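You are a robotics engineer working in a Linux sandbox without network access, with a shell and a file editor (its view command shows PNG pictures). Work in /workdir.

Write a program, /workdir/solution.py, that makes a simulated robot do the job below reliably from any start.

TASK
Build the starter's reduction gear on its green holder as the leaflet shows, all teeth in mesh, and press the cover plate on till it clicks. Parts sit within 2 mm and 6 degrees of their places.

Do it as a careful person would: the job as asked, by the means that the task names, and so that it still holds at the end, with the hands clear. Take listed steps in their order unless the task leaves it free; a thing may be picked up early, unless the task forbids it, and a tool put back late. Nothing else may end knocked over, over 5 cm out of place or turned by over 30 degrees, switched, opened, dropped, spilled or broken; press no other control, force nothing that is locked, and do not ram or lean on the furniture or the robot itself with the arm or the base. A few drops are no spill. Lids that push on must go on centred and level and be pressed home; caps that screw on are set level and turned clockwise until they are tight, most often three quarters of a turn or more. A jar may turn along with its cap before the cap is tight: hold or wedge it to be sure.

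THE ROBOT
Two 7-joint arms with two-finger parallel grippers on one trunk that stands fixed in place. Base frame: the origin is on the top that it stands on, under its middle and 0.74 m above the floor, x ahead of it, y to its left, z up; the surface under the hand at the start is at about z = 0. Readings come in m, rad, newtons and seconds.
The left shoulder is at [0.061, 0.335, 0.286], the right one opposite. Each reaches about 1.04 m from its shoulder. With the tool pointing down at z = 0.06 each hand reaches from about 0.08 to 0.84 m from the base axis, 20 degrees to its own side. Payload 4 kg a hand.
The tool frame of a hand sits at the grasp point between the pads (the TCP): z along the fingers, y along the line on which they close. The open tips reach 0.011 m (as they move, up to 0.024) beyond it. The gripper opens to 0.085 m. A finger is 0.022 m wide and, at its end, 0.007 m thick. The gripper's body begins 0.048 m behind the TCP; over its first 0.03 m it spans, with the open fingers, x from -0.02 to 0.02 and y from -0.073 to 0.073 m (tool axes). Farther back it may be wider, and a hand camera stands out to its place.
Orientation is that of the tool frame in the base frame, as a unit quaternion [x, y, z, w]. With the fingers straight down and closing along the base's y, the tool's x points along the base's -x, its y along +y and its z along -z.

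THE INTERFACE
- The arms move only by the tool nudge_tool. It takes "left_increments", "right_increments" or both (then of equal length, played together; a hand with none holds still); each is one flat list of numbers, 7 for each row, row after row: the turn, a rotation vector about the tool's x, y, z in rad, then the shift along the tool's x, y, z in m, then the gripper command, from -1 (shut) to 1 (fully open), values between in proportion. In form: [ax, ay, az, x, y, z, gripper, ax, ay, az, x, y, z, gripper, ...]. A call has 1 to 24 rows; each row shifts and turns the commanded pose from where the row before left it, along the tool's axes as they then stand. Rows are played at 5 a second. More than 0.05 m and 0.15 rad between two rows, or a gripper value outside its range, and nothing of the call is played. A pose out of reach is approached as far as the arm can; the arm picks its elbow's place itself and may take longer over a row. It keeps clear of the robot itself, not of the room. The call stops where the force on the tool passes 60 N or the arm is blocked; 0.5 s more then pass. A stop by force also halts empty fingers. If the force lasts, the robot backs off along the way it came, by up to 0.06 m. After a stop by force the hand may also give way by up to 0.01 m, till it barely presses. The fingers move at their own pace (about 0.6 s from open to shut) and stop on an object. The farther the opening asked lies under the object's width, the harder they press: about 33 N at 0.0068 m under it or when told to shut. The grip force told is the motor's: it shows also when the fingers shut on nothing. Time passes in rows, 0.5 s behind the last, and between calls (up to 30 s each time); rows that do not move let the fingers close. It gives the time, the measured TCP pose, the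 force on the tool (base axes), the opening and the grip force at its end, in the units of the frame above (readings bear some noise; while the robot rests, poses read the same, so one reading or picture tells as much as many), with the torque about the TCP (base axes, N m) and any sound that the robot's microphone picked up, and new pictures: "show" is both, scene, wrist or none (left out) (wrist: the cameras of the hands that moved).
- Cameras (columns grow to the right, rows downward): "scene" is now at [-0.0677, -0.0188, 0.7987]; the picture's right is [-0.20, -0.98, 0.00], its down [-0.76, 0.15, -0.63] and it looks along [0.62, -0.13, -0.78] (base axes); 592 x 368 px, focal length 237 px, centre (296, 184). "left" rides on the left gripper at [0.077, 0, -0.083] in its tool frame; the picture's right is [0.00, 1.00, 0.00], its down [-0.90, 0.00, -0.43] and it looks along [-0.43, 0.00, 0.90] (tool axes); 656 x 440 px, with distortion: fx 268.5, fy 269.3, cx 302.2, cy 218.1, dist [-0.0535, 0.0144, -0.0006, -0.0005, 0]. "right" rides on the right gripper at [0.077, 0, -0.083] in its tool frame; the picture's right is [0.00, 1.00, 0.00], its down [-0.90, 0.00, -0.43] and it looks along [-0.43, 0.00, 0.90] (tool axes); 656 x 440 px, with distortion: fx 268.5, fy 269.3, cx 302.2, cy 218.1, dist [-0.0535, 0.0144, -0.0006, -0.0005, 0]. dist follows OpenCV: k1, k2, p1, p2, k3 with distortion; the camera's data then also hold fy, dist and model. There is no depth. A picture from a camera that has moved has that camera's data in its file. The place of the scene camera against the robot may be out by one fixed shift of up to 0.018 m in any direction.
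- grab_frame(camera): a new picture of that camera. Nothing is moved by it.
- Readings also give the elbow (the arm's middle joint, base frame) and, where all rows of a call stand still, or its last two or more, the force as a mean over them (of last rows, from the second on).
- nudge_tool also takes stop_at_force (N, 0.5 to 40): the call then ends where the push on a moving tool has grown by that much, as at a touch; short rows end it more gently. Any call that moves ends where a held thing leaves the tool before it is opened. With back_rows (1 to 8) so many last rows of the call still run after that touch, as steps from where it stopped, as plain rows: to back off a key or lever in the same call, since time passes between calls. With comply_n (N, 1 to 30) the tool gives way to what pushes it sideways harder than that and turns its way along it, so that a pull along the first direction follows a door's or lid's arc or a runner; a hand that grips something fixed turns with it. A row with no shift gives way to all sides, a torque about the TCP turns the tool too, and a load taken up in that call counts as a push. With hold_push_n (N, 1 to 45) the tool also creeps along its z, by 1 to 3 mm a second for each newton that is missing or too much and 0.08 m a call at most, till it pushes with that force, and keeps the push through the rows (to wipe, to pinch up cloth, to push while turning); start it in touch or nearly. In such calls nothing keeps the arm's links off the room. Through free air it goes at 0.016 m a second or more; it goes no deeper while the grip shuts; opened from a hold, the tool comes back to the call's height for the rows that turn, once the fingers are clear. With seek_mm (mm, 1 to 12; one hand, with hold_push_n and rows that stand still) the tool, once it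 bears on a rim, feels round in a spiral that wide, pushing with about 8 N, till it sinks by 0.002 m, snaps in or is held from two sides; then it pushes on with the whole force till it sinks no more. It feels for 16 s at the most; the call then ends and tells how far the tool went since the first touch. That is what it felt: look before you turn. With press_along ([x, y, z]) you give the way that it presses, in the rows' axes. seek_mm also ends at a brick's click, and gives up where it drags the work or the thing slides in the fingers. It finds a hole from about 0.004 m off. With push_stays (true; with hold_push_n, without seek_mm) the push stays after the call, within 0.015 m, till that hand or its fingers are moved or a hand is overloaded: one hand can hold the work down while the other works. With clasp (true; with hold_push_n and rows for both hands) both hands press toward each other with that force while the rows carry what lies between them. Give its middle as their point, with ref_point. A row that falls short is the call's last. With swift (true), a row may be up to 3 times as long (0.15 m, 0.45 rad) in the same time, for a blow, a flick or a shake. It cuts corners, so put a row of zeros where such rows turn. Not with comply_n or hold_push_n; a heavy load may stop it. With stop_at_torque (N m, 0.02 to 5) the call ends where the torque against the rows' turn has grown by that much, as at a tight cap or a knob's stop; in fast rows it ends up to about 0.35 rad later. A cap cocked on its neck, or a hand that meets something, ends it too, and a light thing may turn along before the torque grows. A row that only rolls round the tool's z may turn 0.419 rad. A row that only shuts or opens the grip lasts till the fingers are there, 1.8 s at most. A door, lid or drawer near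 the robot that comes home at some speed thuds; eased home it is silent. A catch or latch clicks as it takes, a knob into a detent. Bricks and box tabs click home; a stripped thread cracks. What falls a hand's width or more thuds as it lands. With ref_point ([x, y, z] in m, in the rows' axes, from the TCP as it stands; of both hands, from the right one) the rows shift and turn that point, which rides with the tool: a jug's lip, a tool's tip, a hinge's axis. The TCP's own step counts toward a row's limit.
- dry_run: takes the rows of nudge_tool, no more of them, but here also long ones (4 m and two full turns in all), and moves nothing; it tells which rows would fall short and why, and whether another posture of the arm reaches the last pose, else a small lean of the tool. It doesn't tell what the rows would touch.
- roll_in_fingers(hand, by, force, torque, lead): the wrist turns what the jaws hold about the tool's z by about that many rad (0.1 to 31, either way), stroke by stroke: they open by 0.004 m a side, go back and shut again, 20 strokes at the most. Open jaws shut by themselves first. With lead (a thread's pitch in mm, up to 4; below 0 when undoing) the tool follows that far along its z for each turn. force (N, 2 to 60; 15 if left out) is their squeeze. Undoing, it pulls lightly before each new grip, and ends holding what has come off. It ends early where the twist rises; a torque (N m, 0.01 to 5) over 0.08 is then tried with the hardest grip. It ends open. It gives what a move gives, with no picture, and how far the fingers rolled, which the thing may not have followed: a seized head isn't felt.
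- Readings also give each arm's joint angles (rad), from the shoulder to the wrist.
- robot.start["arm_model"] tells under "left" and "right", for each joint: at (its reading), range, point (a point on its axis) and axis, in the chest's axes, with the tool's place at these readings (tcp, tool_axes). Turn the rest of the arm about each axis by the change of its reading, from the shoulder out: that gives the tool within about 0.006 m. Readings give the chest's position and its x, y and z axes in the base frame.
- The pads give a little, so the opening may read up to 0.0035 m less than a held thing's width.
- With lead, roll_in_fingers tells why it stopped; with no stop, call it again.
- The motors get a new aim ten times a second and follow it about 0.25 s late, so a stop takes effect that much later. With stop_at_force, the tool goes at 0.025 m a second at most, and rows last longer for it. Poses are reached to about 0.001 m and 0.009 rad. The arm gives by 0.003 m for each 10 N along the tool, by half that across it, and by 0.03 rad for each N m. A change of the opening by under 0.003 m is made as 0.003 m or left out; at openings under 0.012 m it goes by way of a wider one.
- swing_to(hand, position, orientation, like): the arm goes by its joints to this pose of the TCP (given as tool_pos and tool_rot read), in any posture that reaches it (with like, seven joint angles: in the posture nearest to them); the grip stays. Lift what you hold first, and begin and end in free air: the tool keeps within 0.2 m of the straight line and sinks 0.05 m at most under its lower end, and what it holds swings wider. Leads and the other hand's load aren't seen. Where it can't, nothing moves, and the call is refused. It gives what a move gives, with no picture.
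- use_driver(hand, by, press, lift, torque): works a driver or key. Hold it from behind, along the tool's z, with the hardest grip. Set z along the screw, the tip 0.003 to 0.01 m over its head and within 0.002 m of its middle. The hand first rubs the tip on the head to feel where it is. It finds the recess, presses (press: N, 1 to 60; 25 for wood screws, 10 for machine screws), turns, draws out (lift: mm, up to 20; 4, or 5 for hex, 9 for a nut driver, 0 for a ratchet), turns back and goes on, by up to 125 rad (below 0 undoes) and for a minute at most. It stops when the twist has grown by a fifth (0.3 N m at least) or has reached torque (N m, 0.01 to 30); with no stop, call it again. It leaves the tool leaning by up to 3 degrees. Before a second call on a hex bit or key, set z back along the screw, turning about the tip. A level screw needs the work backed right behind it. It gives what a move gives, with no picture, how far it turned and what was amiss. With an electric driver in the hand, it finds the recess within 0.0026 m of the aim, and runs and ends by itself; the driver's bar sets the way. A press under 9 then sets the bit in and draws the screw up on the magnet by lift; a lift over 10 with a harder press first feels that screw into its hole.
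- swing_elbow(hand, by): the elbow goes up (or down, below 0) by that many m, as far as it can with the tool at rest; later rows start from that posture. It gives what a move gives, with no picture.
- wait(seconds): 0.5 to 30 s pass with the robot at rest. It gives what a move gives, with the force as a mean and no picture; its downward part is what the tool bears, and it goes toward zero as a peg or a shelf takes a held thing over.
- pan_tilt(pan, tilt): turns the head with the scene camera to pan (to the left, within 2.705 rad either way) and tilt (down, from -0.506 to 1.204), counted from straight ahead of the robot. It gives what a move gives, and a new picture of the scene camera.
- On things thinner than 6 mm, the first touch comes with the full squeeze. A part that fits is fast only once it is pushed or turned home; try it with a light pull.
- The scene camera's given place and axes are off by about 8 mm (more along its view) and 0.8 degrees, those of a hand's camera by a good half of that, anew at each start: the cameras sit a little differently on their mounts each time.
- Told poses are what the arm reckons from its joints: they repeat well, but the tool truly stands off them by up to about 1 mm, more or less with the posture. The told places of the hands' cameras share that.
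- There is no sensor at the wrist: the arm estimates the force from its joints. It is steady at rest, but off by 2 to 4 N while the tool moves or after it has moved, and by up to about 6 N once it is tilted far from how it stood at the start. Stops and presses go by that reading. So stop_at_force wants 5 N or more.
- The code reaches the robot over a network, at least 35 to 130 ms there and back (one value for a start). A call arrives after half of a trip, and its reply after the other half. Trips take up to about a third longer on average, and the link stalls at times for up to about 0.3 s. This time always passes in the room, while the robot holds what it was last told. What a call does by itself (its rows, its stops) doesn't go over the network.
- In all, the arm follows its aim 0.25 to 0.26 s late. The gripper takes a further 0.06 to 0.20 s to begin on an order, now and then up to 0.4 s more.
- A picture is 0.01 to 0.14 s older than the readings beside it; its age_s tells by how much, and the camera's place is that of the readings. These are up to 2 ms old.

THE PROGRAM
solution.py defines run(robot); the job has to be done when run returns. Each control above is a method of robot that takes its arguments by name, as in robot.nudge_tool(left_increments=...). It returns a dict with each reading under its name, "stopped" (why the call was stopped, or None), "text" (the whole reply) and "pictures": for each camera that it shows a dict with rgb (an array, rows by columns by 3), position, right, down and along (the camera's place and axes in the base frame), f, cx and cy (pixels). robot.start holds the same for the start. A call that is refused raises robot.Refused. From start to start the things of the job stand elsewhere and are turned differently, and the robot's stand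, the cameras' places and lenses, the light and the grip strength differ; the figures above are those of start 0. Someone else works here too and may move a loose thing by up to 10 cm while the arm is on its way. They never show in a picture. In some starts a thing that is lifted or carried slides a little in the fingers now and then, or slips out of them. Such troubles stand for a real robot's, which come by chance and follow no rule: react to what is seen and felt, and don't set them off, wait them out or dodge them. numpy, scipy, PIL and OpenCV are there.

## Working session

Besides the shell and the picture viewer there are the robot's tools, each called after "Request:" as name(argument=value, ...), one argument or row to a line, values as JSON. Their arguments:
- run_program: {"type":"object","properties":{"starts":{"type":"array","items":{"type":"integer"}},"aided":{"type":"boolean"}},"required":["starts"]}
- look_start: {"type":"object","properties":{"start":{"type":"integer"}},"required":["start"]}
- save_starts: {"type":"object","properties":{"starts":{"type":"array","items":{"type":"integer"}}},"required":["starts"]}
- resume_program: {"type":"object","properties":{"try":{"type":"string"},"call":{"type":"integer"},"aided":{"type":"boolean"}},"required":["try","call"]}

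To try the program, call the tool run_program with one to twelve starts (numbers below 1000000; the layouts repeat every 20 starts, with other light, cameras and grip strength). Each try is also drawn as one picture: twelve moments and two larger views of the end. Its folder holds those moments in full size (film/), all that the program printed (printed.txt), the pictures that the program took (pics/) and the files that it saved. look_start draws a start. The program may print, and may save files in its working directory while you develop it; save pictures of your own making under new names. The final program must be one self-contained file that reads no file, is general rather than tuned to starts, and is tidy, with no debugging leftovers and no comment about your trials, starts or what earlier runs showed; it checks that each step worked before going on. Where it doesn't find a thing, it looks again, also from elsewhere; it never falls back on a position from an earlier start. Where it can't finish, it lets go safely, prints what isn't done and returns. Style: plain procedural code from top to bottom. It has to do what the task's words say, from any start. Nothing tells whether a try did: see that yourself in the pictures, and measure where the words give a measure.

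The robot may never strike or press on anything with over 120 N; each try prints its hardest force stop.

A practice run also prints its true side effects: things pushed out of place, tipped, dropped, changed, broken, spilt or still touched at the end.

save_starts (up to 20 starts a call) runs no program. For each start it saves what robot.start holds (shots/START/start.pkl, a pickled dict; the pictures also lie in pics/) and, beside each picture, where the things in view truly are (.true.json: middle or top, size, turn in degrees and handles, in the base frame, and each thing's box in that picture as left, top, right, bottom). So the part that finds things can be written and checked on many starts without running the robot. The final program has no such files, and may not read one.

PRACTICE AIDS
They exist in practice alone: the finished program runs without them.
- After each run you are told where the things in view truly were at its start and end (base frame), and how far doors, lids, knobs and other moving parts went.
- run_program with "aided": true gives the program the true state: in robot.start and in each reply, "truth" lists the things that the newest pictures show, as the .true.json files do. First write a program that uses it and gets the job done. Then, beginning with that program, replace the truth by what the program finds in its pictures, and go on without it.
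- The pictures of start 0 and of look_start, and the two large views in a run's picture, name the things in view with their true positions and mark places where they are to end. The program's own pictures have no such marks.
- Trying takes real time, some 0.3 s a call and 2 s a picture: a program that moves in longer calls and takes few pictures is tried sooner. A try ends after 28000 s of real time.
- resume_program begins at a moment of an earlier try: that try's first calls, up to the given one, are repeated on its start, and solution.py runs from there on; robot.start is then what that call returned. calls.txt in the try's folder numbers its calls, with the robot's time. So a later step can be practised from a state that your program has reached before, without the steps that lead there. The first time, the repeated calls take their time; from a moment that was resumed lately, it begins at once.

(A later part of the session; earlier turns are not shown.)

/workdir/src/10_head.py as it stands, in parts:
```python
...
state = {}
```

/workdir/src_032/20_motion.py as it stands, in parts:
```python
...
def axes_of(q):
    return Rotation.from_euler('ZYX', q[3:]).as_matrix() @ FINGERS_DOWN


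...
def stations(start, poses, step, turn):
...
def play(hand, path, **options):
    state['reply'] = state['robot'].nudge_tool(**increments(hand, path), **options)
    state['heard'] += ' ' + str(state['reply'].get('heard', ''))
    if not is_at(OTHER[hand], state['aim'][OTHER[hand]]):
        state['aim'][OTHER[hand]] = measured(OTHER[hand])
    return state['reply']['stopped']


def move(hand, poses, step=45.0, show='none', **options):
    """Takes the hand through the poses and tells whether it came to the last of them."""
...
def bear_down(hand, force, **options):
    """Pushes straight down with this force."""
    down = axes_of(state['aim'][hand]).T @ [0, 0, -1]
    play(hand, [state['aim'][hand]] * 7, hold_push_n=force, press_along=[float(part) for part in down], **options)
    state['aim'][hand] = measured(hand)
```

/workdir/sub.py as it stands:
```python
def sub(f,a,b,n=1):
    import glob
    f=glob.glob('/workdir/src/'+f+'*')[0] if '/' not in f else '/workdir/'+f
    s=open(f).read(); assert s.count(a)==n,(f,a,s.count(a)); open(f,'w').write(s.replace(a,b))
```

```bash
cd /workdir; cat src/60_pick.py src/70_seat.py src/90_run.py
```

```text
# ---------------------------------------------------------------- picking a part up

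# How the fingers can come at a grip: their lean, their shift to the side and how much wider than the part they open.
APPROACHES = [(0, 0, 12)] + [(side * lean, -side * 4, 12) for lean in (0.3, 0.6, 0.8) for side in (1, -1)]
CRAMPED = [(lean, shift, 5) for lean, shift, _ in APPROACHES] + [(0, 7, 5), (0, -7, 5)]


def lean_of(matrix):
    return math.acos(np.clip(matrix[2, 2], -1, 1))


def is_askew(shape):
    return 'outline' not in shape


def rests(shape, relation):
    """The forms in which a part can be set down, if it is held so; the most useful first.

    Each comes with its rank and with its place in the hand's axes. A part that was taken up askew is
    only turned as far upright as the hand can lean, and finds its rest by itself.
    """
    kind, own = shape['kind'], relation @ frame(shape['origin'])
    if is_askew(shape):
        slant, bearing = lean_of(own), math.atan2(own[1, 2], own[0, 2])
        return [(max(0, slant - lean) * extent(kind) / 15, None, frame([*moved(middle(kind), own), bearing, min(slant, lean)]))
                for lean in (1.05, 0.9, 0.7, 0.4, 0)]
    forms = [(rank, rest, own @ frame([0, 0, 0, turn]) @ np.linalg.inv(frame(rest['origin'])))
             for rank, rest in enumerate(rest for rest in FORMS if rest['kind'] == kind) for turn in (0, STANDING[kind]['period'])]
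    return [option for option in forms if lean_of(option[2]) < 0.9]


def approaches(shape):
    """Pairs of a grip and a way to come at it. For a part that lies askew, a great many are drawn by lot."""
    small = extent(shape['kind']) < 25
    if not is_askew(shape):
        return list(itertools.product(shape['grips'], APPROACHES + CRAMPED * small))
    random = np.random.default_rng(len(state['misses']))
    low, high = ((1.8, -0.8, -9.5, 2.5), (6, 0.8, 9.5, 10)) if small else ((4, -1.1, -7, 6), (11, 1.1, 7, 14))
    return [((*grip[:5], bite, grip[5]), approach) for grip, (bite, *approach)
            in zip(random.choice(shape['grips'], 6000), random.uniform(low, high, (6000, 4)))]


def grasp_options(thing):
    """The ways to close on the thing without touching anything else, the best first.

    The detour is 0 if the part can go straight into the gear, 1 if it has first to be stood on the table,
    and more if it has first to be laid down in another way.
    """
    shape, kind, options = thing['form'], thing['form']['kind'], []
    points, small = obstacles(thing), extent(kind) < 25
    for (x, y, z, yaw, width, bite, roll), (lean, shift, spare) in approaches(shape):
        depth, opened = min(bite, (z - 1.6 - 7.5 * math.sin(abs(lean))) / math.cos(lean)), min(width + spare, OPEN)
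        grip = frame([x, y, z, yaw, 0, roll])
        grasp = grip @ frame([0, 0, 0, 0, lean]) @ frame([shift, 0, tip_reach(width) - depth])
        q, back = place_of(frame(thing['place']) @ grasp), pose(*(frame(thing['place']) @ grip)[:3, 2])
        costs = {hand: strain(hand, wound(hand, q)) for hand in HANDS}
        gap = room([q, q + 5 * back, q + 40 * back], opened, points, enough=0.3) if min(costs.values()) < 10 else 0
        if gap < (0.3 if is_askew(shape) else 1.2) or is_askew(shape) and fouls(q, back, width, opened, thing, points):
            continue
        slant = lean_of(np.linalg.inv(frame(shape['origin'])) @ grasp)
        detour = 1 if is_askew(shape) else 0 if slant < PARTS[kind]['lean'] else 1 + rests(shape, np.linalg.inv(grasp))[0][0]
        for hand in (hand for hand in HANDS if costs[hand] < 10):
            cost = (costs[hand] + abs(lean) + 3 * abs(roll) + (2 if small else 5) * slant + max(0, 10 - gap) / 4 + 1 / gap
                    + (12 - spare) / 3 + width / 8 - min(depth, 11 - abs(shift)) / 1.5 + 0.7 * (hand != state['at work'])
                    + 0.1 * abs(wound(hand, q)[3] - state['aim'][hand][3]))
            options.append({'detour': detour, 'cost': cost, 'hand': hand, 'pose': wound(hand, q), 'width': width,
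                            'open': opened, 'hover': wound(hand, q) + (max(depth, 2) + 14) * back})
    return sorted(options, key=lambda plan: (plan['detour'], plan['cost']))


def fouls(q, back, width, opened, thing, others):
    """Whether the hand meets the thing as it comes in from the back, or anything but the grip as it closes."""
    return min(room([q + way * back for way in (0, 10, 25)], opened, surface(thing)),
               room([q], width + 2, np.vstack([surface(thing), others]))) < 0.1


def over(plan):
    return at_height(plan['hover'], max(plan['hover'][2] + 5, 120))


def choose_grasp(thing):
    """The best of the ways to take the thing that an arm reaches, or None."""
    options = grasp_options(thing)
    for detour, hand in dict.fromkeys((plan['detour'], plan['hand']) for plan in options):
        plans = [plan for plan in options if plan['detour'] == detour and plan['hand'] == hand]
        for plan in plans[:16] if take_turn(hand) else ():
            state['width'][hand] = plan['open']
            if way_to(hand, over(plan), then=[plan['pose']], but=thing):
                return plan
    return None


def revisit(thing, view):
    """Strikes the thing off the list, and lists it anew if the close picture shows it there or near by."""
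    state['loose'] = [other for other in state['loose'] if other is not thing]
    if view is None:
        return None
    kind, near = thing['form']['kind'], thing['place'][:2]
    seen = pin_down(thing['form'], view, np.r_[near, ground(thing['form'], near) or 0])
    if seen['sure'] < 0.7:
        found = [seen] + search(kind, [view], near, 130)
        seen = max(found, key=lambda seen: seen['sure'] - 0.2 * (np.linalg.norm(seen['place'][:2] - near) > 20))
    if seen['sure'] < 0.55 or promise(seen) < 0.2:
        return None
    if seen['form'] is STANDING['planet']:
        seen['place'][3] = tooth_angle(view, seen['place'])
    if seen['form'] is STANDING['damper'] or seen['form'] is BLANK_DAMPER:
        seen['form'] = STANDING['damper'] if shows_slot(view, seen['place']) else BLANK_DAMPER
    state['loose'] = [other for other in state['loose'] if not listed(other, [seen])] + [seen]
    return seen


def holds(hand):
    return state['held'] is not None and abs(opening(hand) - state['held']['width']) < 2


def withdraw(hand, width, z=SKY):
    """Opens the fingers this far and draws them straight up."""
    set_fingers(hand, width)
    state['held'] = None
    move(hand, [at_height(state['aim'][hand], max(z, state['aim'][hand][2] + 20))], step=25)


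def aloft(q):
    """The pose, at the height at which the held part passes over the gear."""
    return at_height(q, max(SKY, (125 if built('sun') else 110) + q[2] - moved(load_points(), frame(q))[:, 2].min()))


def still_there(plan, thing, above):
    """Checks the thing's place in a picture from close above it. Gives the pose in which to close on it, or None."""
    shape, q, close = thing['form'], plan['pose'], picture(plan['hand'])
    relation = np.linalg.inv(frame(thing['place'])) @ frame(q)
    place, sure = refine(shape, [close], thing['place'])
    if sure < 0.4 or np.abs(place_of(frame(place) @ relation) - q)[:2].max() > 3:
        return None
    thing['place'], _ = refine(shape, [above, close], thing['place'])
    target = place_of(frame(thing['place']) @ relation)
    return np.r_[target[:3], nearest(target[3], q[3]), target[4:]]


def grasp(plan, thing, above=None):
    """Comes down over the thing, closes on it and lifts it. Tells whether it got hold of it."""
    hand, q = plan['hand'], None
    state['width'][hand] = plan['open']
    if (go(hand, over(plan), then=[plan['pose']], but=thing)
            and move(hand, [plan['hover']], step=15, show='wrist', stop_at_force=12)):
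        q = still_there(plan, thing, above) if above else plan['pose']
    if q is not None:
        move(hand, [q + plan['hover'] - plan['pose'], q], step=5, stop_at_force=9)
    if q is not None and measured(hand)[2] < q[2] + 2.5:
        set_fingers(hand, max(0.0, plan['width'] - 8))
        miss = place_of(np.linalg.inv(frame(measured(hand))) @ frame(q))
        place = place_of(frame(miss * pose(1, 0, 1, 0, 1, 0)) @ np.linalg.inv(frame(q)) @ frame(thing['place']))
        if abs(opening(hand) - plan['width']) < (2 if above else 3.5):
            state['held'] = {'form': thing['form'], 'width': opening(hand), 'place': place}
            state['loose'] = [other for other in state['loose'] if other is not thing]
            if move(hand, [raised(q, 8)], step=4):
                move(hand, [aloft(q)], step=25)
            return True
    withdraw(hand, plan['open'])
    return False


def fetch(thing):
    """Takes a close look at the thing and lifts it. Gives the way in which it was taken, or None."""
    kind, plan = thing['form']['kind'], choose_grasp(thing)
    for _ in range(3):
        hand = state['at work']
        state['width'][hand] = OPEN
        above = look_down(hand, thing['place'], (plan['pose'] if plan else state['aim'][hand])[3])
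        expected, thing = thing['place'], revisit(thing, above)
        if thing is None:
            state['misses'].append((kind, expected))
            return look_about(kind, expected)
        plan = choose_grasp(thing)
        if plan and plan['hand'] == hand and np.linalg.norm(thing['place'][:2] - expected[:2]) < 25:
            if grasp(plan, thing, above):
                return plan
    state['misses'].append((kind, thing['place']))
    state['suspects'].insert(0, thing['place'])
    thing['sure'] = 0.0
    return None


def put_down(hand):
    """Sets the held part on a free patch of the table, standing if the hand can lean so far.

    Tells whether the part stayed in the fingers till then and is listed in its new place.
    """
    held, points, floor, options = state['held'], obstacles(), floor_of(hand), []
    move(hand, [aloft(state['aim'][hand])], step=25)
    spots = [by_holder(x, y) for x in range(-190, 101, 35) for y in range(-280, 281, 35)]
    gaps = [np.linalg.norm(points[points[:, 2] < SKY, :2] - xy, axis=1).min() for xy in spots]
    size = extent(held['form']['kind'])
    for rank, shape, relation in rests(held['form'], frame(held['place'])):
        q = place_of(np.linalg.inv(relation))
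        foot = moved(load_points(), frame(q))[:, 2].min()
        fall = max(0, foot + 2.5 - hand_points(q, held['width'] + 12)[:, 2].min())
        for (xy, gap), yaw in itertools.product(zip(spots, gaps), np.arange(0, TURN, TURN / 8)):
            goal = wound(hand, place_of(frame([*xy, floor - foot + fall, yaw]) @ frame(q)))
            cost = strain(hand, goal) + strain(hand, wound(hand, pose(*xy, 30))) + max(0, size + 80 - gap) / 30
            cost += 5 * rank + max(0, fall - 8) + 0.2 * abs(goal[3] - state['aim'][hand][3])
            options += [(cost, goal, shape, pose(*xy, floor, yaw))] if gap > size + 25 else []
    for _, q, shape, place in sorted(options, key=lambda option: option[0])[:60]:
        if holds(hand) and room([q], held['width'] + 12, points) > 3 and go(hand, raised(q, 30), aloft(q)[2], then=[q]):
            break
    else:
        q, shape = raised(state['aim'][hand], floor - moved(load_points(), frame(state['aim'][hand]))[:, 2].min()), None
    if holds(hand) and move(hand, [raised(q, 6)], step=10, stop_at_force=9):
        move(hand, [raised(q, -1)], step=2, stop_at_force=6)
    known = bool(shape) and holds(hand)
    state['loose'] += [{'form': shape, 'place': place, 'sure': 1.0}] if known else []
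    set_fingers(hand, min(held['width'] + 12, OPEN))
    state['held'] = None
    move(hand, [state['aim'][hand] + pose(*(frame(state['aim'][hand])[:3, 2] * (10 + 1.5 * size)))], step=12)
    withdraw(hand, state['width'][hand])
    return known


def set_right(thing):
    """Takes up a part that lies askew and sets it on the table. Tells whether there was a way to try."""
    plan = choose_grasp(thing)
    if plan and grasp(plan, thing):
        put_down(plan['hand'])
        look_about(thing['form']['kind'], state['aim'][plan['hand']])
    state['misses'].append((None, thing['place']))
    return plan is not None


def investigate(kind, spot):
    """Looks closely at a spot on the table where such a part may lie askew, and sets it right."""
    hand, floor = HANDS[int(spot[1] < 0)], state['holder'][2]
    views = [marked(view, kind) for view in look_round(hand, spot, SKY + 15)] if take_turn(hand) else []
    rise = 63 if 'block' in state and (np.abs(seen_from('block', spot)) < (65, 30)).all() else 0
    thing = locate(kind, views, spot, extent(kind) / 2 + 10, (floor + rise, floor + rise + 4)) if len(views) > 1 else None
    if thing and thing['sure'] > 0.45:
        state['loose'] = [other for other in state['loose'] if other['sure'] > 0.7 and other['form']['kind'] != kind
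                          or not listed(other, [thing])]
        set_right(thing)
    else:
        state['misses'].append((kind, spot))


# ---------------------------------------------------------------- putting a part into the gear

def gear_place(hand):
    """The gear's axis on the table and the direction of its ear, as this hand reckons them."""
    return holder_for(hand) + state['play']


def homes(hand, kind, number=None):
    """The places, all alike, in which the part of this kind and number, or else the next one, is at home."""
    *axis, floor, ear = gear_place(hand)
    number = built(kind) if number is None else number
    pocket, pin = (first + number * TURN / 3 for first in (ear + TURN / 2, state['pin']))
    meshed = pin - (48 * (pin - ear - TURN / 2) - TURN / 2) / 18
    out, yaw, count = {'case': ((0, 0), ear, 1), 'damper': (polar(42.95, pocket), pocket, 2),
                       'ring': ((0, 0), pocket, 3), 'bush': (polar(18.75, pin), 0, 18),
                       'planet': (polar(18.75, pin), meshed, 18)}.get(kind, ((0, 0), pin, 18))
    return [pose(*np.add(axis, out), floor + PARTS[kind]['seat'], yaw + k * TURN / count) for k in range(count)]


def built_things():
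    return [{'form': STANDING[kind], 'place': homes(state['at work'], kind, number)[0]}
            for kind in PARTS for number in range(built(kind))]


def note_gear(view):
    """Notes how the case and the carrier's pins stand in a picture from above."""
    hand = view['camera']
    rim = placed(CASE_RIM, [0, 0, PARTS['case']['seat']])
    axis, sure = fit(lambda place: [(view, placed(rim, place))], holder_for(hand), [2, 2, 0.2, 0.03])
    if sure > 0.5:
        state['play'] = (axis - holder_for(hand)) * [0.5, 0.5, 0, 1]
    if built('carrier') and not built('sun'):
        top = np.vstack([threefold(PIN)] + [turned(placed(BUSH, [18.75, 0, 66]), k * TURN / 3) for k in range(built('bush'))])
        top = placed(top, [0, 0, PARTS['carrier']['seat']])
        yaws = state['pin'] + np.arange(-TURN / 6, TURN / 6, 0.02)
        _, best, _ = match([view], [flattened(placed(top, [0, 0, axis[2], yaw]), view, axis, 90) for yaw in yaws], axis, 30, 0.3)
        place, _ = fit(lambda place: [(view, placed(top, place))], [*axis[:3], yaws[best[100, 100]]], [0.3, 0.3, 0.1, 0.05])
        state['pin'] = place[3]


def seen_home(hand, kind):
    """How distinctly, from 0 to 1, a picture shows the next part of this kind in its place."""
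    state['width'][hand] = OPEN
    view = look_down(hand, state['holder'], state['aim'][hand][3], back=28)
    if view is None:
        return 0.0
    note_gear(view)
    _, _, distinct, seen = find_edges(view, placed(MARKS[kind], homes(hand, kind)[0]), 2)
    return np.median(distinct[seen]) if seen.any() else 0.0


def insert(hand, kind, q):
    """Lowers the held part, feeling for its hole if need be, as far as the fingers can go with it."""
    part, width = PARTS[kind], state['held']['width']
    clear = 0 if kind == 'case' else floor_of(hand) + RIM + 1 - hand_points(q, width)[:, 2].min()
    drop = max(part['drop'], clear)
    lead = load_points()[np.argmin(moved(load_points(), frame(q))[:, 2])]
    for seek, twist in ((3, 0), (4, 0.12), (5, -0.12)):
        q = q + pose(0, 0, 0, twist * (kind in ('planet', 'sun')))
        hover = raised(q, part['entry'] + 4)
        move(hand, [hover], step=20)
        trim(hand, hover, 0.45, lead)
        for _ in range(2):
            if not holds(hand):
                return False
            if move(hand, [raised(q, drop)], step=2, stop_at_force=6):
                return True
        bear_down(hand, 8, seek_mm=seek)
        miss = measured(hand) - q
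        if miss[2] < drop + 2 and np.hypot(*miss[:2]) < seek + 2:
            return move(hand, [at_height(state['aim'][hand], q[2] + drop)], step=10)
        move(hand, [raised(state['aim'][hand], 20)], step=20)
    return False


def seat(hand, kind):
    """Carries the held part to the gear and lets it go once it has entered its place. Tells whether it did."""
    relation = frame(state['held']['place']) @ frame(state['held']['form']['origin'])
    poses = [wound(hand, place_of(frame(home) @ np.linalg.inv(relation))) for home in homes(hand, kind)]
    for q in sorted(poses, key=lambda q: strain(hand, q) + 0.2 * abs(q[3] - state['aim'][hand][3])):
        if holds(hand) and go(hand, aloft(q), then=[raised(q, PARTS[kind]['drop'])]):
            if not insert(hand, kind, q):
                return False
            withdraw(hand, state['held']['width'] + 7, state['aim'][hand][2] + 25)
            return True
    return False


def press_home(hand, kind):
    """Presses the part down with the finger tips, and tells whether they then rest where its top should be."""
    part = PARTS[kind]
    q = pose(*homes(hand, kind)[0][:2], floor_of(hand) + part['top'] + tip_reach(part['tips']), state['aim'][hand][3])
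    state['width'][hand] = part['tips']
    move(hand, [at_height(q, max(state['aim'][hand][2], q[2] + 20))])
    move(hand, [raised(q, 12)], step=8, stop_at_force=8)
    move(hand, [raised(q, -4)], step=2, stop_at_force=7)
    state['heard'] = ''
    for force in part['press']:
        if measured(hand)[2] > q[2] + 1.5 or kind == 'cover' and 'snap' not in state['heard']:
            bear_down(hand, force)
    down = abs(measured(hand)[2] - q[2]) < 1.5
    withdraw(hand, part['tips'])
    return down


def coax(hand, thing):
    """Sets the shut fingers on a part that they can't get round, and drags it toward the middle of the gear."""
    points, others, options = surface(thing), obstacles(), []
    top = np.average(points, axis=0, weights=np.exp(points[:, 2]))
    way = pose(*(gear_place(hand)[:2] - thing['place'][:2]), 0)
    way *= min(1, 18 / np.linalg.norm(way))
    for turn, lean, x, y in itertools.product(np.arange(-2, 2, 0.2), (-0.6, -0.3, 0, 0.3, 0.6), (-7, 0, 7), (-4, 0, 4)):
        tip = frame([*top, middle_yaw(hand, top) + turn, lean]) @ frame([-11 * np.sign(lean) or x, y, tip_reach(0)])
        q = wound(hand, place_of(tip))
        gap = room([raised(q, -2) + share * way for share in (0, 0.3, 0.6, 1)], 0, others, enough=0.1)
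        options.append((min(gap, 3) - strain(hand, q) - abs(lean) - abs(x) / 20 - abs(y) / 10, q))
    q = max(options, key=lambda option: option[0])[1]
    state['width'][hand] = 0.0
    if go(hand, at_height(q, SKY + 10), then=[q]) and move(hand, [raised(q, 5)], step=5, stop_at_force=9):
        move(hand, [raised(q, -2)], step=1, stop_at_force=6)
        move(hand, [state['aim'][hand] + way], step=1.5, stop_at_force=14)
    withdraw(hand, 0.0)


def clear_gear(kind, before, pressed):
    """Gets a part that has gone astray out of the gear, going by what has changed since the pictures before.

    Tells whether the part has fallen into its place instead, and is home.
    """
    hand = before[0]['camera']
    for _ in range(6):
        state['width'][hand] = OPEN
        views = [look(hand, old['tool']) for old in before] if take_turn(hand) else []
        views = [marked(view, kind, old) for view, old in zip(views, before) if view]
        if len(views) < 2:
            return False
        note_gear(views[0])
        stray = locate(kind, views, state['holder'], 48, (min(70, PARTS[kind]['seat'] + BODY[kind][:, 2].min()), 93))
        if stray['sure'] < 0.3:
            return False
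        own = frame(stray['place']) @ frame(stray['form']['origin'])
        if not pressed and lean_of(own) < 0.3 and np.linalg.norm(stray['place'][:2] - homes(hand, kind)[0][:2]) < 3:
            pressed = True
            if press_home(hand, kind) and seen_home(hand, kind) > 0.5:
                return True
        elif not set_right(stray):
            coax(state['at work'], stray)
    return False


def build_in(kind):
    """Gets the next part of this kind into the gear, trying anew where that fails. Tells whether it is home."""
    before, surveys = look_round(state['at work'], state['holder'], SKY + extent(kind)), 0
    for _ in range(16):
        things = [thing for thing in state['loose'] if thing['form']['kind'] == kind and promise(thing) > 0.3]
        if things:
            plan = fetch(max(things, key=promise))
        elif state['suspects']:
            plan = investigate(kind, state['suspects'].pop(0))
        elif surveys < 3:
            state['may lie'].add(kind)
            plan, surveys = take_stock(wide=surveys > 0), surveys + 1
        else:
            return False
        if plan is None:
            continue
        hand = plan['hand']
        seated = not plan['detour'] and seat(hand, kind)
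        if seated and press_home(hand, kind) and seen_home(hand, kind) > 0.5:
            return True
        if holds(hand) and put_down(hand):
            continue
        last_seen = state['aim'][hand]
        withdraw(hand, plan['open'])
        if before and np.linalg.norm(last_seen[:2] - state['holder'][:2]) < 140 and clear_gear(kind, before, seated):
            return True
        look_about(kind, last_seen)
    return False


# ---------------------------------------------------------------- the job

def begin(robot):
    state.clear()
    state.update({'robot': robot, 'reply': robot.start, 'heard': '', 'mount': {}, 'holder seen by': {}, 'at work': None,
                  'loose': [], 'built': [], 'misses': [], 'suspects': [], 'may lie': {'carrier'}, 'held': None, 'pin': 0.0, 'play': np.zeros(4)})
    state['aim'] = {hand: measured(hand) for hand in HANDS}
    state['width'] = {hand: OPEN for hand in HANDS}


def finish():
    while missing() and build_in(missing()[0]):
        state['built'].append(missing()[0])
        state['suspects'] = []
    if state['at work']:
        park(state['at work'])
    print('Not done, still to be built in: ' + ', '.join(missing()) if missing() else 'The gear is built and its cover clicked on.')


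def run(robot):
    begin(robot)
    if not find_holder():
        print('Not done: the green holder is nowhere to be seen, so no part is built in.')
        return
    take_stock()
    finish()
```

```bash
cd /workdir; cat dev/log.py dev/resume.py dev/stop.py; cat rs.py; cat build.sh; cat lg.sh
```

```text
import pickle,time,sys,traceback
np.set_printoptions(suppress=True,precision=2,linewidth=200)
LOG=open('log.txt','w'); VIEWS=[]; CALLS=[0]; LAST=['']; T0=time.time()
def log(*a): print(f"[{CALLS[0]} {state['reply'].get('time',0):.0f}s]",*a,file=LOG,flush=True)
def fmt(q): return '('+' '.join(f'{x:.1f}' for x in q[:3])+' | '+' '.join(f'{x:.3f}' for x in q[3:])+')'
class Counted:
    def __init__(s,r): s.r=r; s.start=r.start; s.Refused=r.Refused
    def __getattr__(s,n):
        f=getattr(s.r,n)
        def g(**k):
            CALLS[0]+=1
            r=f(**k)
            if n in('swing_elbow','swing_to'): print(CALLS[0],'ELBOW',n,k['hand'],np.array(state['reply'][k['hand']+'_joint angles']),np.array(r[k['hand']+'_joint angles']),r['stopped'],file=JL,flush=True)
            if n=='dry_run' and 'every row is in reach' not in r['text']:
                t=r['text'].replace('\n',' '); t=t[t.find('(row')+1:][:40]
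                if t!=LAST[0]: log('DRY',r['text'][:170].replace('\n',' '))
                LAST[0]=t
            return r
        return g
def wrap(name,after):
    f=globals()[name]
    def g(*a,**k):
        r=f(*a,**k); after(r,*a,**k); return r
    globals()[name]=g
JL=open('joints.txt','w')
def a_play(r,hand,path,**o):
    m=measured(hand); e=m-path[-1]; rp=state['reply']
    print(CALLS[0],hand[0],sys._getframe(3).f_code.co_name,fmt(m),np.array(rp[hand+'_joint angles']),np.array(rp[hand+'_elbow']),file=JL,flush=True)
    if r or o.get('hold_push_n') or o.get('stop_at_force') or np.abs(e)[:3].max()>2.5 or np.abs(e)[3:].max()>0.03:
        log('  ',sys._getframe(2).f_code.co_name,sys._getframe(3).f_code.co_name,hand[0],fmt(m),'e',fmt(e),'F',rp[hand+'_ft_force'],'w %.1f'%opening(hand),{k:v for k,v in o.items() if k not in('show','press_along')},(r or '')[11:90],rp.get('heard',''))
    elif rp.get('heard'): log('  HEARD',rp['heard'])
wrap('play',a_play)
def ix(f): return ([g is f for g in FORMS]+[True]).index(True) if 'outline' in f else f
def a_picture(v,c):
    if c=='scene': return
    v['truth']=state['reply'].get('truth'); v['n']=CALLS[0]
    d={k:x for k,x in v.items() if k not in('tones','tints','clear','past_fingers','rgb')}
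    d.update(png=cv2.imencode('.png',v['rgb'])[1],who=[sys._getframe(i).f_code.co_name for i in range(2,6)],held=state.get('held') and (ix(state['held']['form']),state['held']['place']),built=len(state['built']))
    VIEWS.append(d)
wrap('picture',a_picture)
def name(t): return t['form']['kind']+('-askew' if is_askew(t['form']) else '' if t['form'] is STANDING[t['form']['kind']] else '-blank' if t['form'] is BLANK_DAMPER else '-lying')
def snap():
    d={k:v for k,v in state.items() if k not in('robot','reply','loose','held')}
    d.update(loose=[dict(t,form=ix(t['form'])) for t in state['loose']],held=state['held'] and dict(state['held'],form=ix(state['held']['form'])),calls=CALLS[0])
    pickle.dump(d,open(f'state{CALLS[0]:04d}.pkl','wb'))
def brief(ts): return ' '.join(f"{name(t)}({t['place'][0]:.0f},{t['place'][1]:.0f}){t['sure']:.2f}" for t in ts)
def sus(): return ' suspects '+' '.join(f'({p[0]:.0f},{p[1]:.0f})' for p in state['suspects'])
def a_stock(r,wide=False):
    log('STOCK',wide,state['holder seen by'],state.get('block'),state['leaflet']); log('  ',brief(state['loose']),sus()); snap()
wrap('take_stock',a_stock)
wrap('revisit',lambda r,t,v:log(' revisit',name(t),fmt(t['place']),'->',r and (name(r),fmt(r['place']),round(r['sure'],2))))
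wrap('choose_grasp',lambda r,t:log(' choose',name(t),r and (r['hand'],fmt(r['pose']),r['detour'],r['width'],round(r['open'],1),'deep %.1f'%(np.linalg.norm((r['hover']-r['pose'])[:3])-14))))
wrap('refine',lambda r,sh,V,p:sys._getframe(2).f_code.co_name=='still_there' and log('  refine',len(V),fmt(r[0]-p),round(r[1],2)))
wrap('grasp',lambda r,p,t,a=None:log(' grasp',r,'w %.1f'%opening(p['hand']),state['held'] and fmt(state['held']['place'])))
wrap('note_gear',lambda r,v:log(' gear',state['play'],'pin %.3f'%state['pin']))
wrap('seen_home',lambda r,h,k:log(' seen',k,'%.2f'%r))
wrap('insert',lambda r,h,k,q:log(' insert',r,fmt(measured(h)-q)))
wrap('put_down',lambda r,h:log(' PUT DOWN',r))
wrap('look_about',lambda r,k,s:(log(' ABOUT',fmt(s),brief(t for t in state['loose'] if t['form']['kind']==k),sus()),snap()))
wrap('press_home',lambda r,h,k:log(' press',r,state['heard']))
KEY={'case':'gear case','carrier':'planet carrier','damper':'gear damper','ring':'ring gear','bush':'planet bush','planet':'planet gear','sun':'sun gear','cover':'cover plate'}
def truth_of(v,kind):
    t=v.get('truth') or []
    if isinstance(t,dict): t=[x for l in t.values() for x in (l['things'] if isinstance(l,dict) else l)]
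    return [x for x in t if x['name']==KEY[kind]]
def a_locate(r,k,V,spot,*a):
    own=frame(r['place'])@frame(r['form']['origin']); c=moved(middle(k),own)
    log(' LOCATE',k,'%.2f'%r['sure'],c,'tilt %.0f'%math.degrees(lean_of(own)),'TRUE',[(x['centre'],x['tilt']) for x in truth_of(V[0],k) if np.hypot(*(np.array(x['centre'][:2])*1000-spot[:2]))<90])
wrap('locate',a_locate)
wrap('coax',lambda r,h,t:log(' COAXED'))
wrap('clear_gear',lambda r,*a:log(' CLEAR',r))
_bi=build_in
def build_in(k):
    snap(); r=_bi(k); log('BUILT',k,r,'real %.0f'%(time.time()-T0)); return r
_run=run
def run(robot):
    try: _run(Counted(robot))
    except Exception: log(traceback.format_exc()); raise
    finally: pickle.dump(VIEWS,open('views.pkl','wb'))

def _unview(v):
    v=dict(v); v['rgb']=cv2.imdecode(v['png'],1)
    v['tones']=cv2.GaussianBlur(16*np.sqrt(v['rgb'].astype(np.float32)+8),(0,0),0.6)
    return tinted(masked(v))
def _resume(robot):
    _,path,*more=min((l.split() for l in open('/workdir/resume.txt')),key=lambda l:abs(float(l[0])-robot.start['time']))
    d=pickle.load(open(path,'rb')); un=lambda t:dict(t,form=FORMS[t['form']] if isinstance(t['form'],int) else t['form'])
    begin(robot); CALLS[0]=d['calls']
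    state.update(d); state.update(loose=[un(t) for t in d['loose']],built=[t if isinstance(t,str) else FORMS[t['form']]['kind'] for t in d['built']],held=d['held'] and un(d['held']))
    if more and more[0]=='about': look_about(missing()[0],np.array([float(more[1]),float(more[2])]))
    elif more:
        V={v['n']:v for v in pickle.load(open(path[:-13]+'views.pkl','rb'))}; kind=missing()[0]
        if clear_gear(kind,[_unview(V[int(n)]) for n in more],False): state['built'].append(kind)
    finish()
_run=_resume

_bi=build_in; _left=[int(open('/workdir/stop.txt').read())]
def build_in(kind):
    if not _left[0]: return False
    _left[0]-=1
    return _bi(kind)
# rs.py "RUN CALL [more]" ... : table of moments to resume from
import sys,re
out=[]
for a in sys.argv[1:]:
    run,call,*more=a.split(); t=None
    for l in open(f'/workdir/runs/{run}/calls.txt'):
        m=re.match(r'\D*(\d+)\D+([\d.]+)',l)
        if m and int(m.group(1))==int(call): t=float(m.group(2))
    out.append(f"{t} /workdir/runs/{run}/state{int(call):04d}.pkl {' '.join(more)}")
open('/workdir/resume.txt','w').write('\n'.join(out)); print('\n'.join(out))
#!/bin/bash
cd /workdir
cat src/[0-9]*.py > solution.py
for f in "$@"; do cat dev/$f.py >> solution.py; done
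python -c "import ast;ast.parse(open('solution.py').read())" && wc -l solution.py
#!/bin/bash
# lg.sh RUN FROM TO [pattern to drop]
awk -v a=${2:-0} -v b=${3:-99999} '{n=substr($1,2)+0; if(n>=a&&n<=b)print}' /workdir/runs/$1/log.txt | grep -v "${4:-zzzz}" | sed "s/np.float64//; s/ -\?0.000 -\?0.000)/)/g; s/{'stop_at_force': \([0-9]*\)}/sf\1/; s/row [0-9]* (\(left\|right\) hand)://; s/the force on the tool changed by as much.*/TOUCH/; s/ [0-9]*s\] */] /; s/'//g" | cut -c1-${W:-190}
```

```bash
cd /workdir; sed -i 's/_bi/_bi_stop/g' dev/stop.py; ./build.sh log resume stop
```

```text
1779 solution.py
```

Request:
resume_program(
  try="031_start11",
  call=139,
  aided=true,
)

```text
start 11: the program ran to its end; ended at 611 s after 122 calls; force stops 0; side effects: none; picture: runs/034_start11/film.png
truly, at the start (base frame, m): gear case middle [0.087, 0.167, 0.022], turned 118.0 degrees; planet carrier middle [0.335, 0.354, 0.04], turned 108.0 degrees; ring gear middle [0.169, 0.029, 0.007], turned -178.0 degrees; sun gear middle [0.302, 0.127, 0.08], turned -90.0 degrees; gear damper middle [0.262, -0.111, 0.007], turned -55.0 degrees; planet bush middle [0.389, -0.247, 0.006], turned 118.0 degrees; planet gear middle [0.439, 0.172, 0.006], turned 41.0 degrees; planet bush middle [0.399, -0.126, 0.006], turned 123.0 degrees; planet gear middle [0.407, 0.105, 0.006], turned 127.0 degrees; gear damper middle [0.35, -0.087, 0.007], turned -86.0 degrees; planet bush middle [0.271, -0.19, 0.006], turned 3.0 degrees; planet gear middle [0.434, -0.257, 0.006], turned 29.0 degrees; cover plate middle [0.28, -0.323, 0.007], turned -156.0 degrees; end cover middle [0.412, 0.485, 0.024], turned -100.0 degrees; gear leaflet middle [0.581, 0.01, 0.133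], turned -90.0 degrees; wooden shaft block middle [0.302, 0.167, 0.032], turned -90.0 degrees
truly, at the end (base frame, m): gear case middle [0.314, 0.01, 0.07], turned -89.0 degrees; planet carrier middle [0.307, 0.01, 0.051], turned 108.0 degrees; ring gear middle [0.169, 0.029, 0.007], turned -178.0 degrees; sun gear middle [0.302, 0.127, 0.08], turned -90.0 degrees; gear damper middle [0.188, -0.231, 0.007], turned 2.0 degrees; planet gear middle [0.439, 0.172, 0.006], turned 41.0 degrees; planet bush middle [0.399, -0.126, 0.006], turned 123.0 degrees; planet gear middle [0.407, 0.105, 0.006], turned 127.0 degrees; gear damper middle [0.264, 0.009, 0.085], turned 0.0 degrees; planet bush middle [0.271, -0.19, 0.006], turned 3.0 degrees; planet gear middle [0.434, -0.257, 0.006], turned 29.0 degrees; cover plate middle [0.28, -0.323, 0.007], turned -156.0 degrees; bearing sleeve middle [0.227, 0.675, 0.005], turned -90.0 degrees; large bearing middle [0.297, 0.675, 0.006], turned -90.0 degrees; small bearing middle [0.302, 0.61, 0.004], turned -90.0 degrees; brush box middle [0.3, 0.538, 0.01], turned -75.0 degrees
Not done, still to be built in: damper, damper, ring, bush, bush, bush, planet, planet, planet, sun, cover
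```

```bash
cd /workdir; ls runs | tail -3; W=170 ./lg.sh $(ls runs | tail -1) 0 9999
```

```text
032_start39
033_start11
034_start11
[145] gear [-0.04 -0.21  0.    0.01] pin -0.712
[145] LOCATE damper 0.68 [282.31  18.12  80.14] tilt 89 TRUE [([0.283, 0.018, 0.082], 90)]
[145] choose damper-askew None
[148] move coax l (284.6 21.6 115.1 | 2.582 0.299 -0.000) e (-0.2 -0.6 -0.7 | 0.003 -0.001 -0.000) F [-0.4, 2.1, 1.7] w 0.0 sf9  
[149] move coax l (284.7 21.9 112.0 | 2.582 0.301 -0.001) e (-0.1 -0.3 3.2 | 0.003 0.001 -0.001) F [1.0, 0.0, 2.8] w 0.0 sf6  TOUCH
[150] move coax l (301.6 15.5 112.3 | 2.582 0.301 -0.001) e (-0.1 -0.6 0.3 | 0.000) F [0.0, 2.4, 0.4] w 0.0 sf14  
[152] COAXED
[158] gear [-0.04 -0.18  0.    0.01] pin -0.706
[158] LOCATE damper 0.68 [282.32  17.91  80.43] tilt 88 TRUE [([0.283, 0.018, 0.082], 90)]
[158] choose damper-askew None
[161] move coax l (285.0 21.9 116.5 | 2.576 0.298 -0.003) e (0.3 0.3 0.4 | -0.002 -0.002 -0.003) F [1.0, -0.8, 1.7] w 0.0 sf9  
[162] move coax l (284.9 21.9 112.0 | 2.576 0.298 -0.003) e (0.2 0.3 2.9 | -0.002 -0.002 -0.003) F [1.9, 0.8, 2.3] w 0.0 sf6  TOUCH
[163] move coax l (302.0 16.6 111.9 | 2.576 0.296 -0.002) e (0.0 0.3 -0.1 | 0.000 -0.002 0.001) F [1.2, 0.9, 0.0] w 0.0 sf14  
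[165] COAXED
[171] gear [-0.11 -0.18  0.    0.01] pin -0.710
[171] LOCATE damper 0.67 [282.23  17.97  80.37] tilt 89 TRUE [([0.283, 0.018, 0.082], 90)]
[171] choose damper-askew None
[174] move coax l (284.5 21.4 116.0 | 2.581 0.300 0.003) e (-0.1 -0.3 -0.0 | 0.003 -0.000 0.003) F [0.7, 2.0, 3.4] w 0.0 sf9  
[175] move coax l (284.8 22.1 112.0 | 2.575 0.303 -0.002) e (0.2 0.4 3.0 | -0.003 0.003 -0.002) F [1.0, 1.0, 2.4] w 0.0 sf6  TOUCH
[176] move coax l (301.4 15.5 112.2 | 2.575 0.304 -0.003) e (-0.5 -0.9 0.2 | -0.000 0.002 -0.001) F [0.6, 1.1, 0.7] w 0.0 sf14  
[178] COAXED
[184] gear [-0.07 -0.26  0.    0.01] pin -0.708
[184] LOCATE damper 0.64 [282.49  17.73  81.01] tilt 89 TRUE [([0.283, 0.018, 0.082], 90)]
[184] choose damper-askew None
[187] move coax l (284.9 21.8 116.3 | 2.578 0.295 0.002) e (-0.1 0.1 -0.4 | -0.000 -0.005 0.002) F [0.8, 0.0, 1.2] w 0.0 sf9  
[188] move coax l (284.9 21.7 111.9 | 2.582 0.304 0.003) e (-0.1 -0.0 2.2 | 0.004 0.004 0.003) F [1.8, 0.1, 6.3] w 0.0 sf6  
[189] move coax l (301.6 15.2 110.2 | 2.582 0.304 0.003) e (-0.4 -0.9 -1.7 | 0.000) F [0.2, 0.5, 0.4] w 0.0 sf14  
[191] COAXED
[197] gear [-0.01 -0.27  0.    0.01] pin -0.775
[197] LOCATE damper 0.71 [294.5   13.77  83.72] tilt 89 TRUE [([0.295, 0.014, 0.085], 90)]
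[198] choose damper-askew (left, (292.7 6.5 110.2 | 1.333 -0.601 -0.001), 1, (8.2), np.float64(18.1), deep 5.0)
[201] move grasp l (292.7 6.3 128.6 | 1.338 -0.604 -0.002) e (0.0 -0.2 -0.6 | 0.005 -0.004 -0.000) F [-0.5, -1.7, 1.3] w 17.8 sf12  
[202] move grasp l (292.8 6.0 109.8 | 1.328 -0.605 -0.001) e (0.1 -0.5 -0.4 | -0.005 -0.004 -0.000) F [0.4, -0.2, 2.6] w 17.8 sf9  
[205] grasp True w 8.4 (-56.0 0.1 -95.0 | -1.374 0.136 -0.591)
[209] move put_down l (187.7 -211.7 33.8 | 1.570 0.701 0.003) e (-0.4 0.3 0.0 | -0.000 0.001 0.003) F [1.0, 1.2, -0.6] w 8.4 sf9  
[210] move put_down l (187.9 -212.1 26.6 | 1.569 0.702 0.002) e (-0.2 -0.1 -0.2 | -0.002 0.002 0.002) F [2.6, 2.0, 0.3] w 8.4 sf6  
[214] PUT DOWN False
[220] ABOUT (188.2 -194.7 135.2 | 1.570 0.701 0.002) damper(350,-87)0.73 damper(92,-166)0.74 damper(205,450)0.63 damper(187,-230)0.76  suspects (96,-310) (101,-330) (56,-
[226] gear [-0.08 -0.18  0.    0.01] pin -0.775
[226] LOCATE damper 0.24 [301.47  27.96  80.91] tilt 88 TRUE []
[226] CLEAR False
[233] choose damper (left, (350.1 -86.6 32.3 | 1.638), 0, 16.2, 28.2, deep 5.5)
[235] revisit damper (350.1 -86.6 -0.7 | 1.638) -> (damper, (350.2 -86.9 -0.7 | 1.645), (0.81))
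[236] choose damper (left, (350.2 -86.9 32.2 | 1.645), 0, 16.2, 28.2, deep 5.5)
[239] move grasp l (350.5 -87.0 51.3 | 1.643 0.001 0.001) e (0.3 -0.1 -0.4 | -0.002 0.001 0.001) F [1.2, 0.3, 1.4] w 28.0 sf12  
[239] refine 1 (-0.1 -0.7 0.1 | 0.001) 0.74
[239] refine 2 (-0.1 -0.1 -0.3 | -0.005) 0.75
[240] move grasp l (350.0 -87.5 31.8 | 1.643 0.001 0.001) e (-0.0 -0.5 -0.1 | 0.003 0.001 0.001) F [1.8, 0.1, 1.8] w 28.0 sf9  
[243] grasp True w 16.1 (0.6 -0.0 -33.0 | 0.000 -0.003 -0.000)
[249] move insert l (264.3 8.7 117.1 | 3.158 0.004 0.000) e (-0.2 -0.6 0.4 | 0.006 0.001 0.000) F [2.1, 2.5, 3.0] w 16.1 sf6  
[249] insert True (-0.2 -0.6 6.9 | 0.006 0.001 0.000)
[253] move press_home l (263.6 9.5 126.8 | 3.150 0.002 -0.008) e (-0.4 0.2 -0.7 | -0.003 0.002 -0.008) F [1.8, -0.2, 1.5] w 0.0 sf8  
[254] move press_home l (264.3 8.8 116.0 | 3.148 0.002 -0.006) e (0.3 -0.5 4.5 | -0.005 0.002 -0.006) F [1.7, 1.0, 1.9] w 0.0 sf7  TOUCH
[256] press True   
[258] gear [ 0.01 -0.2  -0.    0.01] pin -0.705
[258] seen damper 1.00
[258] BUILT damper True real 388
```

```bash
cd /workdir; cat > e.py <<'EOF'
from sub import sub
sub('20','''def bear_down(hand, force, **options):
    """Pushes straight down with this force."""
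    down = axes_of(state['aim'][hand]).T @ [0, 0, -1]
    play(hand, [state['aim'][hand]] * 7, hold_push_n=force, press_along=[float(part) for part in down], **options)
''','''def bear_down(hand, force, slide=0, **options):
    """Pushes straight down with this force, and then slides this far while it pushes."""
    q = state['aim'][hand]
    down = [float(part) for part in axes_of(q).T @ [0, 0, -1]]
    sliding = stations(q, [q + slide], 1.5, 0.14)[1:] if np.any(slide) else []
    play(hand, [q] * 7 + sliding, hold_push_n=force, press_along=down, **options)
''')
sub('70','''        move(hand, [state['aim'][hand] + way], step=1.5, stop_at_force=14)
''','''        bear_down(hand, 7, way, stop_at_force=14)
''')
EOF
python e.py; ./build.sh log resume stop
```

```text
1781 solution.py
```

Request:
resume_program(
  try="031_start1",
  call=76,
  aided=true,
)

```text
start 1: the program ran to its end; ended at 865 s after 307 calls; force stops 0; side effects: none; picture: runs/035_start1/film.png
truly, at the start (base frame, m): gear case middle [0.18, 0.183, 0.022], turned 150.0 degrees; planet carrier middle [0.212, -0.004, 0.04], turned 59.0 degrees; ring gear middle [0.321, 0.269, 0.007], turned -98.0 degrees; sun gear middle [0.462, 0.161, 0.08], turned -91.0 degrees; gear damper middle [0.339, 0.166, 0.007], turned 83.0 degrees; planet bush middle [0.309, 0.092, 0.006], turned 163.0 degrees; planet gear middle [0.227, -0.251, 0.006], turned 38.0 degrees; gear damper middle [0.477, -0.059, 0.007], turned -94.0 degrees; planet bush middle [0.289, -0.289, 0.006], turned 58.0 degrees; planet gear middle [0.356, -0.137, 0.006], turned 19.0 degrees; planet bush middle [0.455, -0.231, 0.006], turned 30.0 degrees; planet gear middle [0.311, -0.202, 0.006], turned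 -24.0 degrees; cover plate middle [0.409, -0.369, 0.007], turned 88.0 degrees; wooden shaft block middle [0.462, 0.2, 0.032], turned -91.0 degrees; gear leaflet middle [0.619, -0.023, 0.133], turned -94.0 degrees; end cover middle [0.462, 0.435, 0.024], turned -100.0 degrees
truly, at the end (base frame, m): gear case middle [0.206, 0.191, 0.046], turned -147.0 degrees; planet carrier middle [0.212, -0.004, 0.04], turned 59.0 degrees; ring gear middle [0.321, 0.269, 0.007], turned -98.0 degrees; planet gear middle [0.227, -0.251, 0.006], turned 38.0 degrees; planet gear middle [0.366, -0.131, 0.006], turned 45.0 degrees; planet gear middle [0.316, -0.229, 0.006], turned 6.0 degrees; cover plate middle [0.409, -0.369, 0.007], turned 88.0 degrees; bearing sleeve middle [0.277, 0.625, 0.005], turned -90.0 degrees; large bearing middle [0.347, 0.625, 0.006], turned -90.0 degrees; small bearing middle [0.352, 0.56, 0.004], turned -90.0 degrees; brush box middle [0.35, 0.488, 0.01], turned -75.0 degrees; drive end housing middle [0.297, 0.977, 0.05], turned -82.0 degrees; orange t-shirt middle [0.342, -0.945, 0.002], its own corners (two of the hem, then the upper outer ends) [[0.103, -1.318, 0.002], [0.6, -1.305, 0.002], [0.699, -0.753, 0.001], [-0.025, -0.772, 0.001]], the middle of its top edge [0.334, -0.631, 0.002], 100% lying open; small rectifier middle [0.464, 0.577, 0.01], turned -80.0 degrees; blue regulator middle [0.352, 0.421, 0.01], turned -102.0 degrees; end cover middle [0.462, 0.435, 0.024], turned -100.0 degrees
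Not done, still to be built in: case, carrier, damper, damper, damper, ring, bush, bush, bush, planet, planet, planet, sun, cover
```

Request:
resume_program(
  try="031_start18",
  call=120,
  aided=true,
)

```text
start 18: the program ran to its end; ended at 852 s after 459 calls; force stops 0; side effects: none; picture: runs/036_start18/film.png
truly, at the start (base frame, m): gear case middle [0.404, 0.206, 0.022], turned 167.0 degrees; planet carrier middle [0.339, 0.434, 0.04], turned 177.0 degrees; ring gear middle [0.613, 0.242, 0.007], turned 40.0 degrees; sun gear middle [0.498, 0.1, 0.08], turned -127.0 degrees; gear damper middle [0.248, 0.208, 0.007], turned -83.0 degrees; planet gear middle [0.292, -0.078, 0.006], turned -142.0 degrees; gear damper middle [0.215, 0.151, 0.007], turned -74.0 degrees; planet gear middle [0.227, -0.104, 0.006], turned 180.0 degrees; planet gear middle [0.406, -0.003, 0.006], turned -55.0 degrees; cover plate middle [-0.025, 0.182, 0.007], turned -122.0 degrees; gear leaflet middle [0.487, -0.119, 0.133], turned -134.0 degrees; wooden shaft block middle [0.522, 0.132, 0.032], turned -127.0 degrees; blue regulator middle [0.617, 0.402, 0.01], turned -147.0 degrees; terminal cap middle [0.535, 0.455, 0.008], turned -135.0 degrees; end cover middle [0.705, 0.334, 0.024], turned -145.0 degrees; terminal bush middle [0.592, 0.455, 0.012], turned -135.0 degrees
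truly, at the end (base frame, m): gear case middle [0.3, 0.068, 0.07], turned -135.0 degrees; planet carrier middle [0.166, -0.011, 0.037], turned -81.0 degrees; ring gear middle [0.613, 0.242, 0.007], turned 40.0 degrees; sun gear middle [0.498, 0.1, 0.08], turned -127.0 degrees; gear damper middle [0.248, 0.208, 0.007], turned -83.0 degrees; planet bush middle [0.035, 0.091, 0.006], turned -134.0 degrees; planet gear middle [0.292, -0.078, 0.006], turned -142.0 degrees; gear damper middle [0.215, 0.151, 0.007], turned -74.0 degrees; planet gear middle [0.227, -0.104, 0.006], turned 180.0 degrees; planet bush middle [0.189, 0.184, 0.006], turned -11.0 degrees; planet gear middle [0.406, -0.003, 0.006], turned -55.0 degrees; cover plate middle [-0.025, 0.182, 0.007], turned -122.0 degrees; terminal cap middle [0.535, 0.455, 0.008], turned -135.0 degrees; terminal nut middle [0.567, 0.501, 0.005], turned -135.0 degrees; terminal bush middle [0.592, 0.455, 0.012], turned -135.0 degrees; housing nut middle [0.614, 0.545, 0.006], turned -135.0 degrees
Not done, still to be built in: carrier, damper, damper, damper, ring, bush, bush, bush, planet, planet, planet, sun, cover
```

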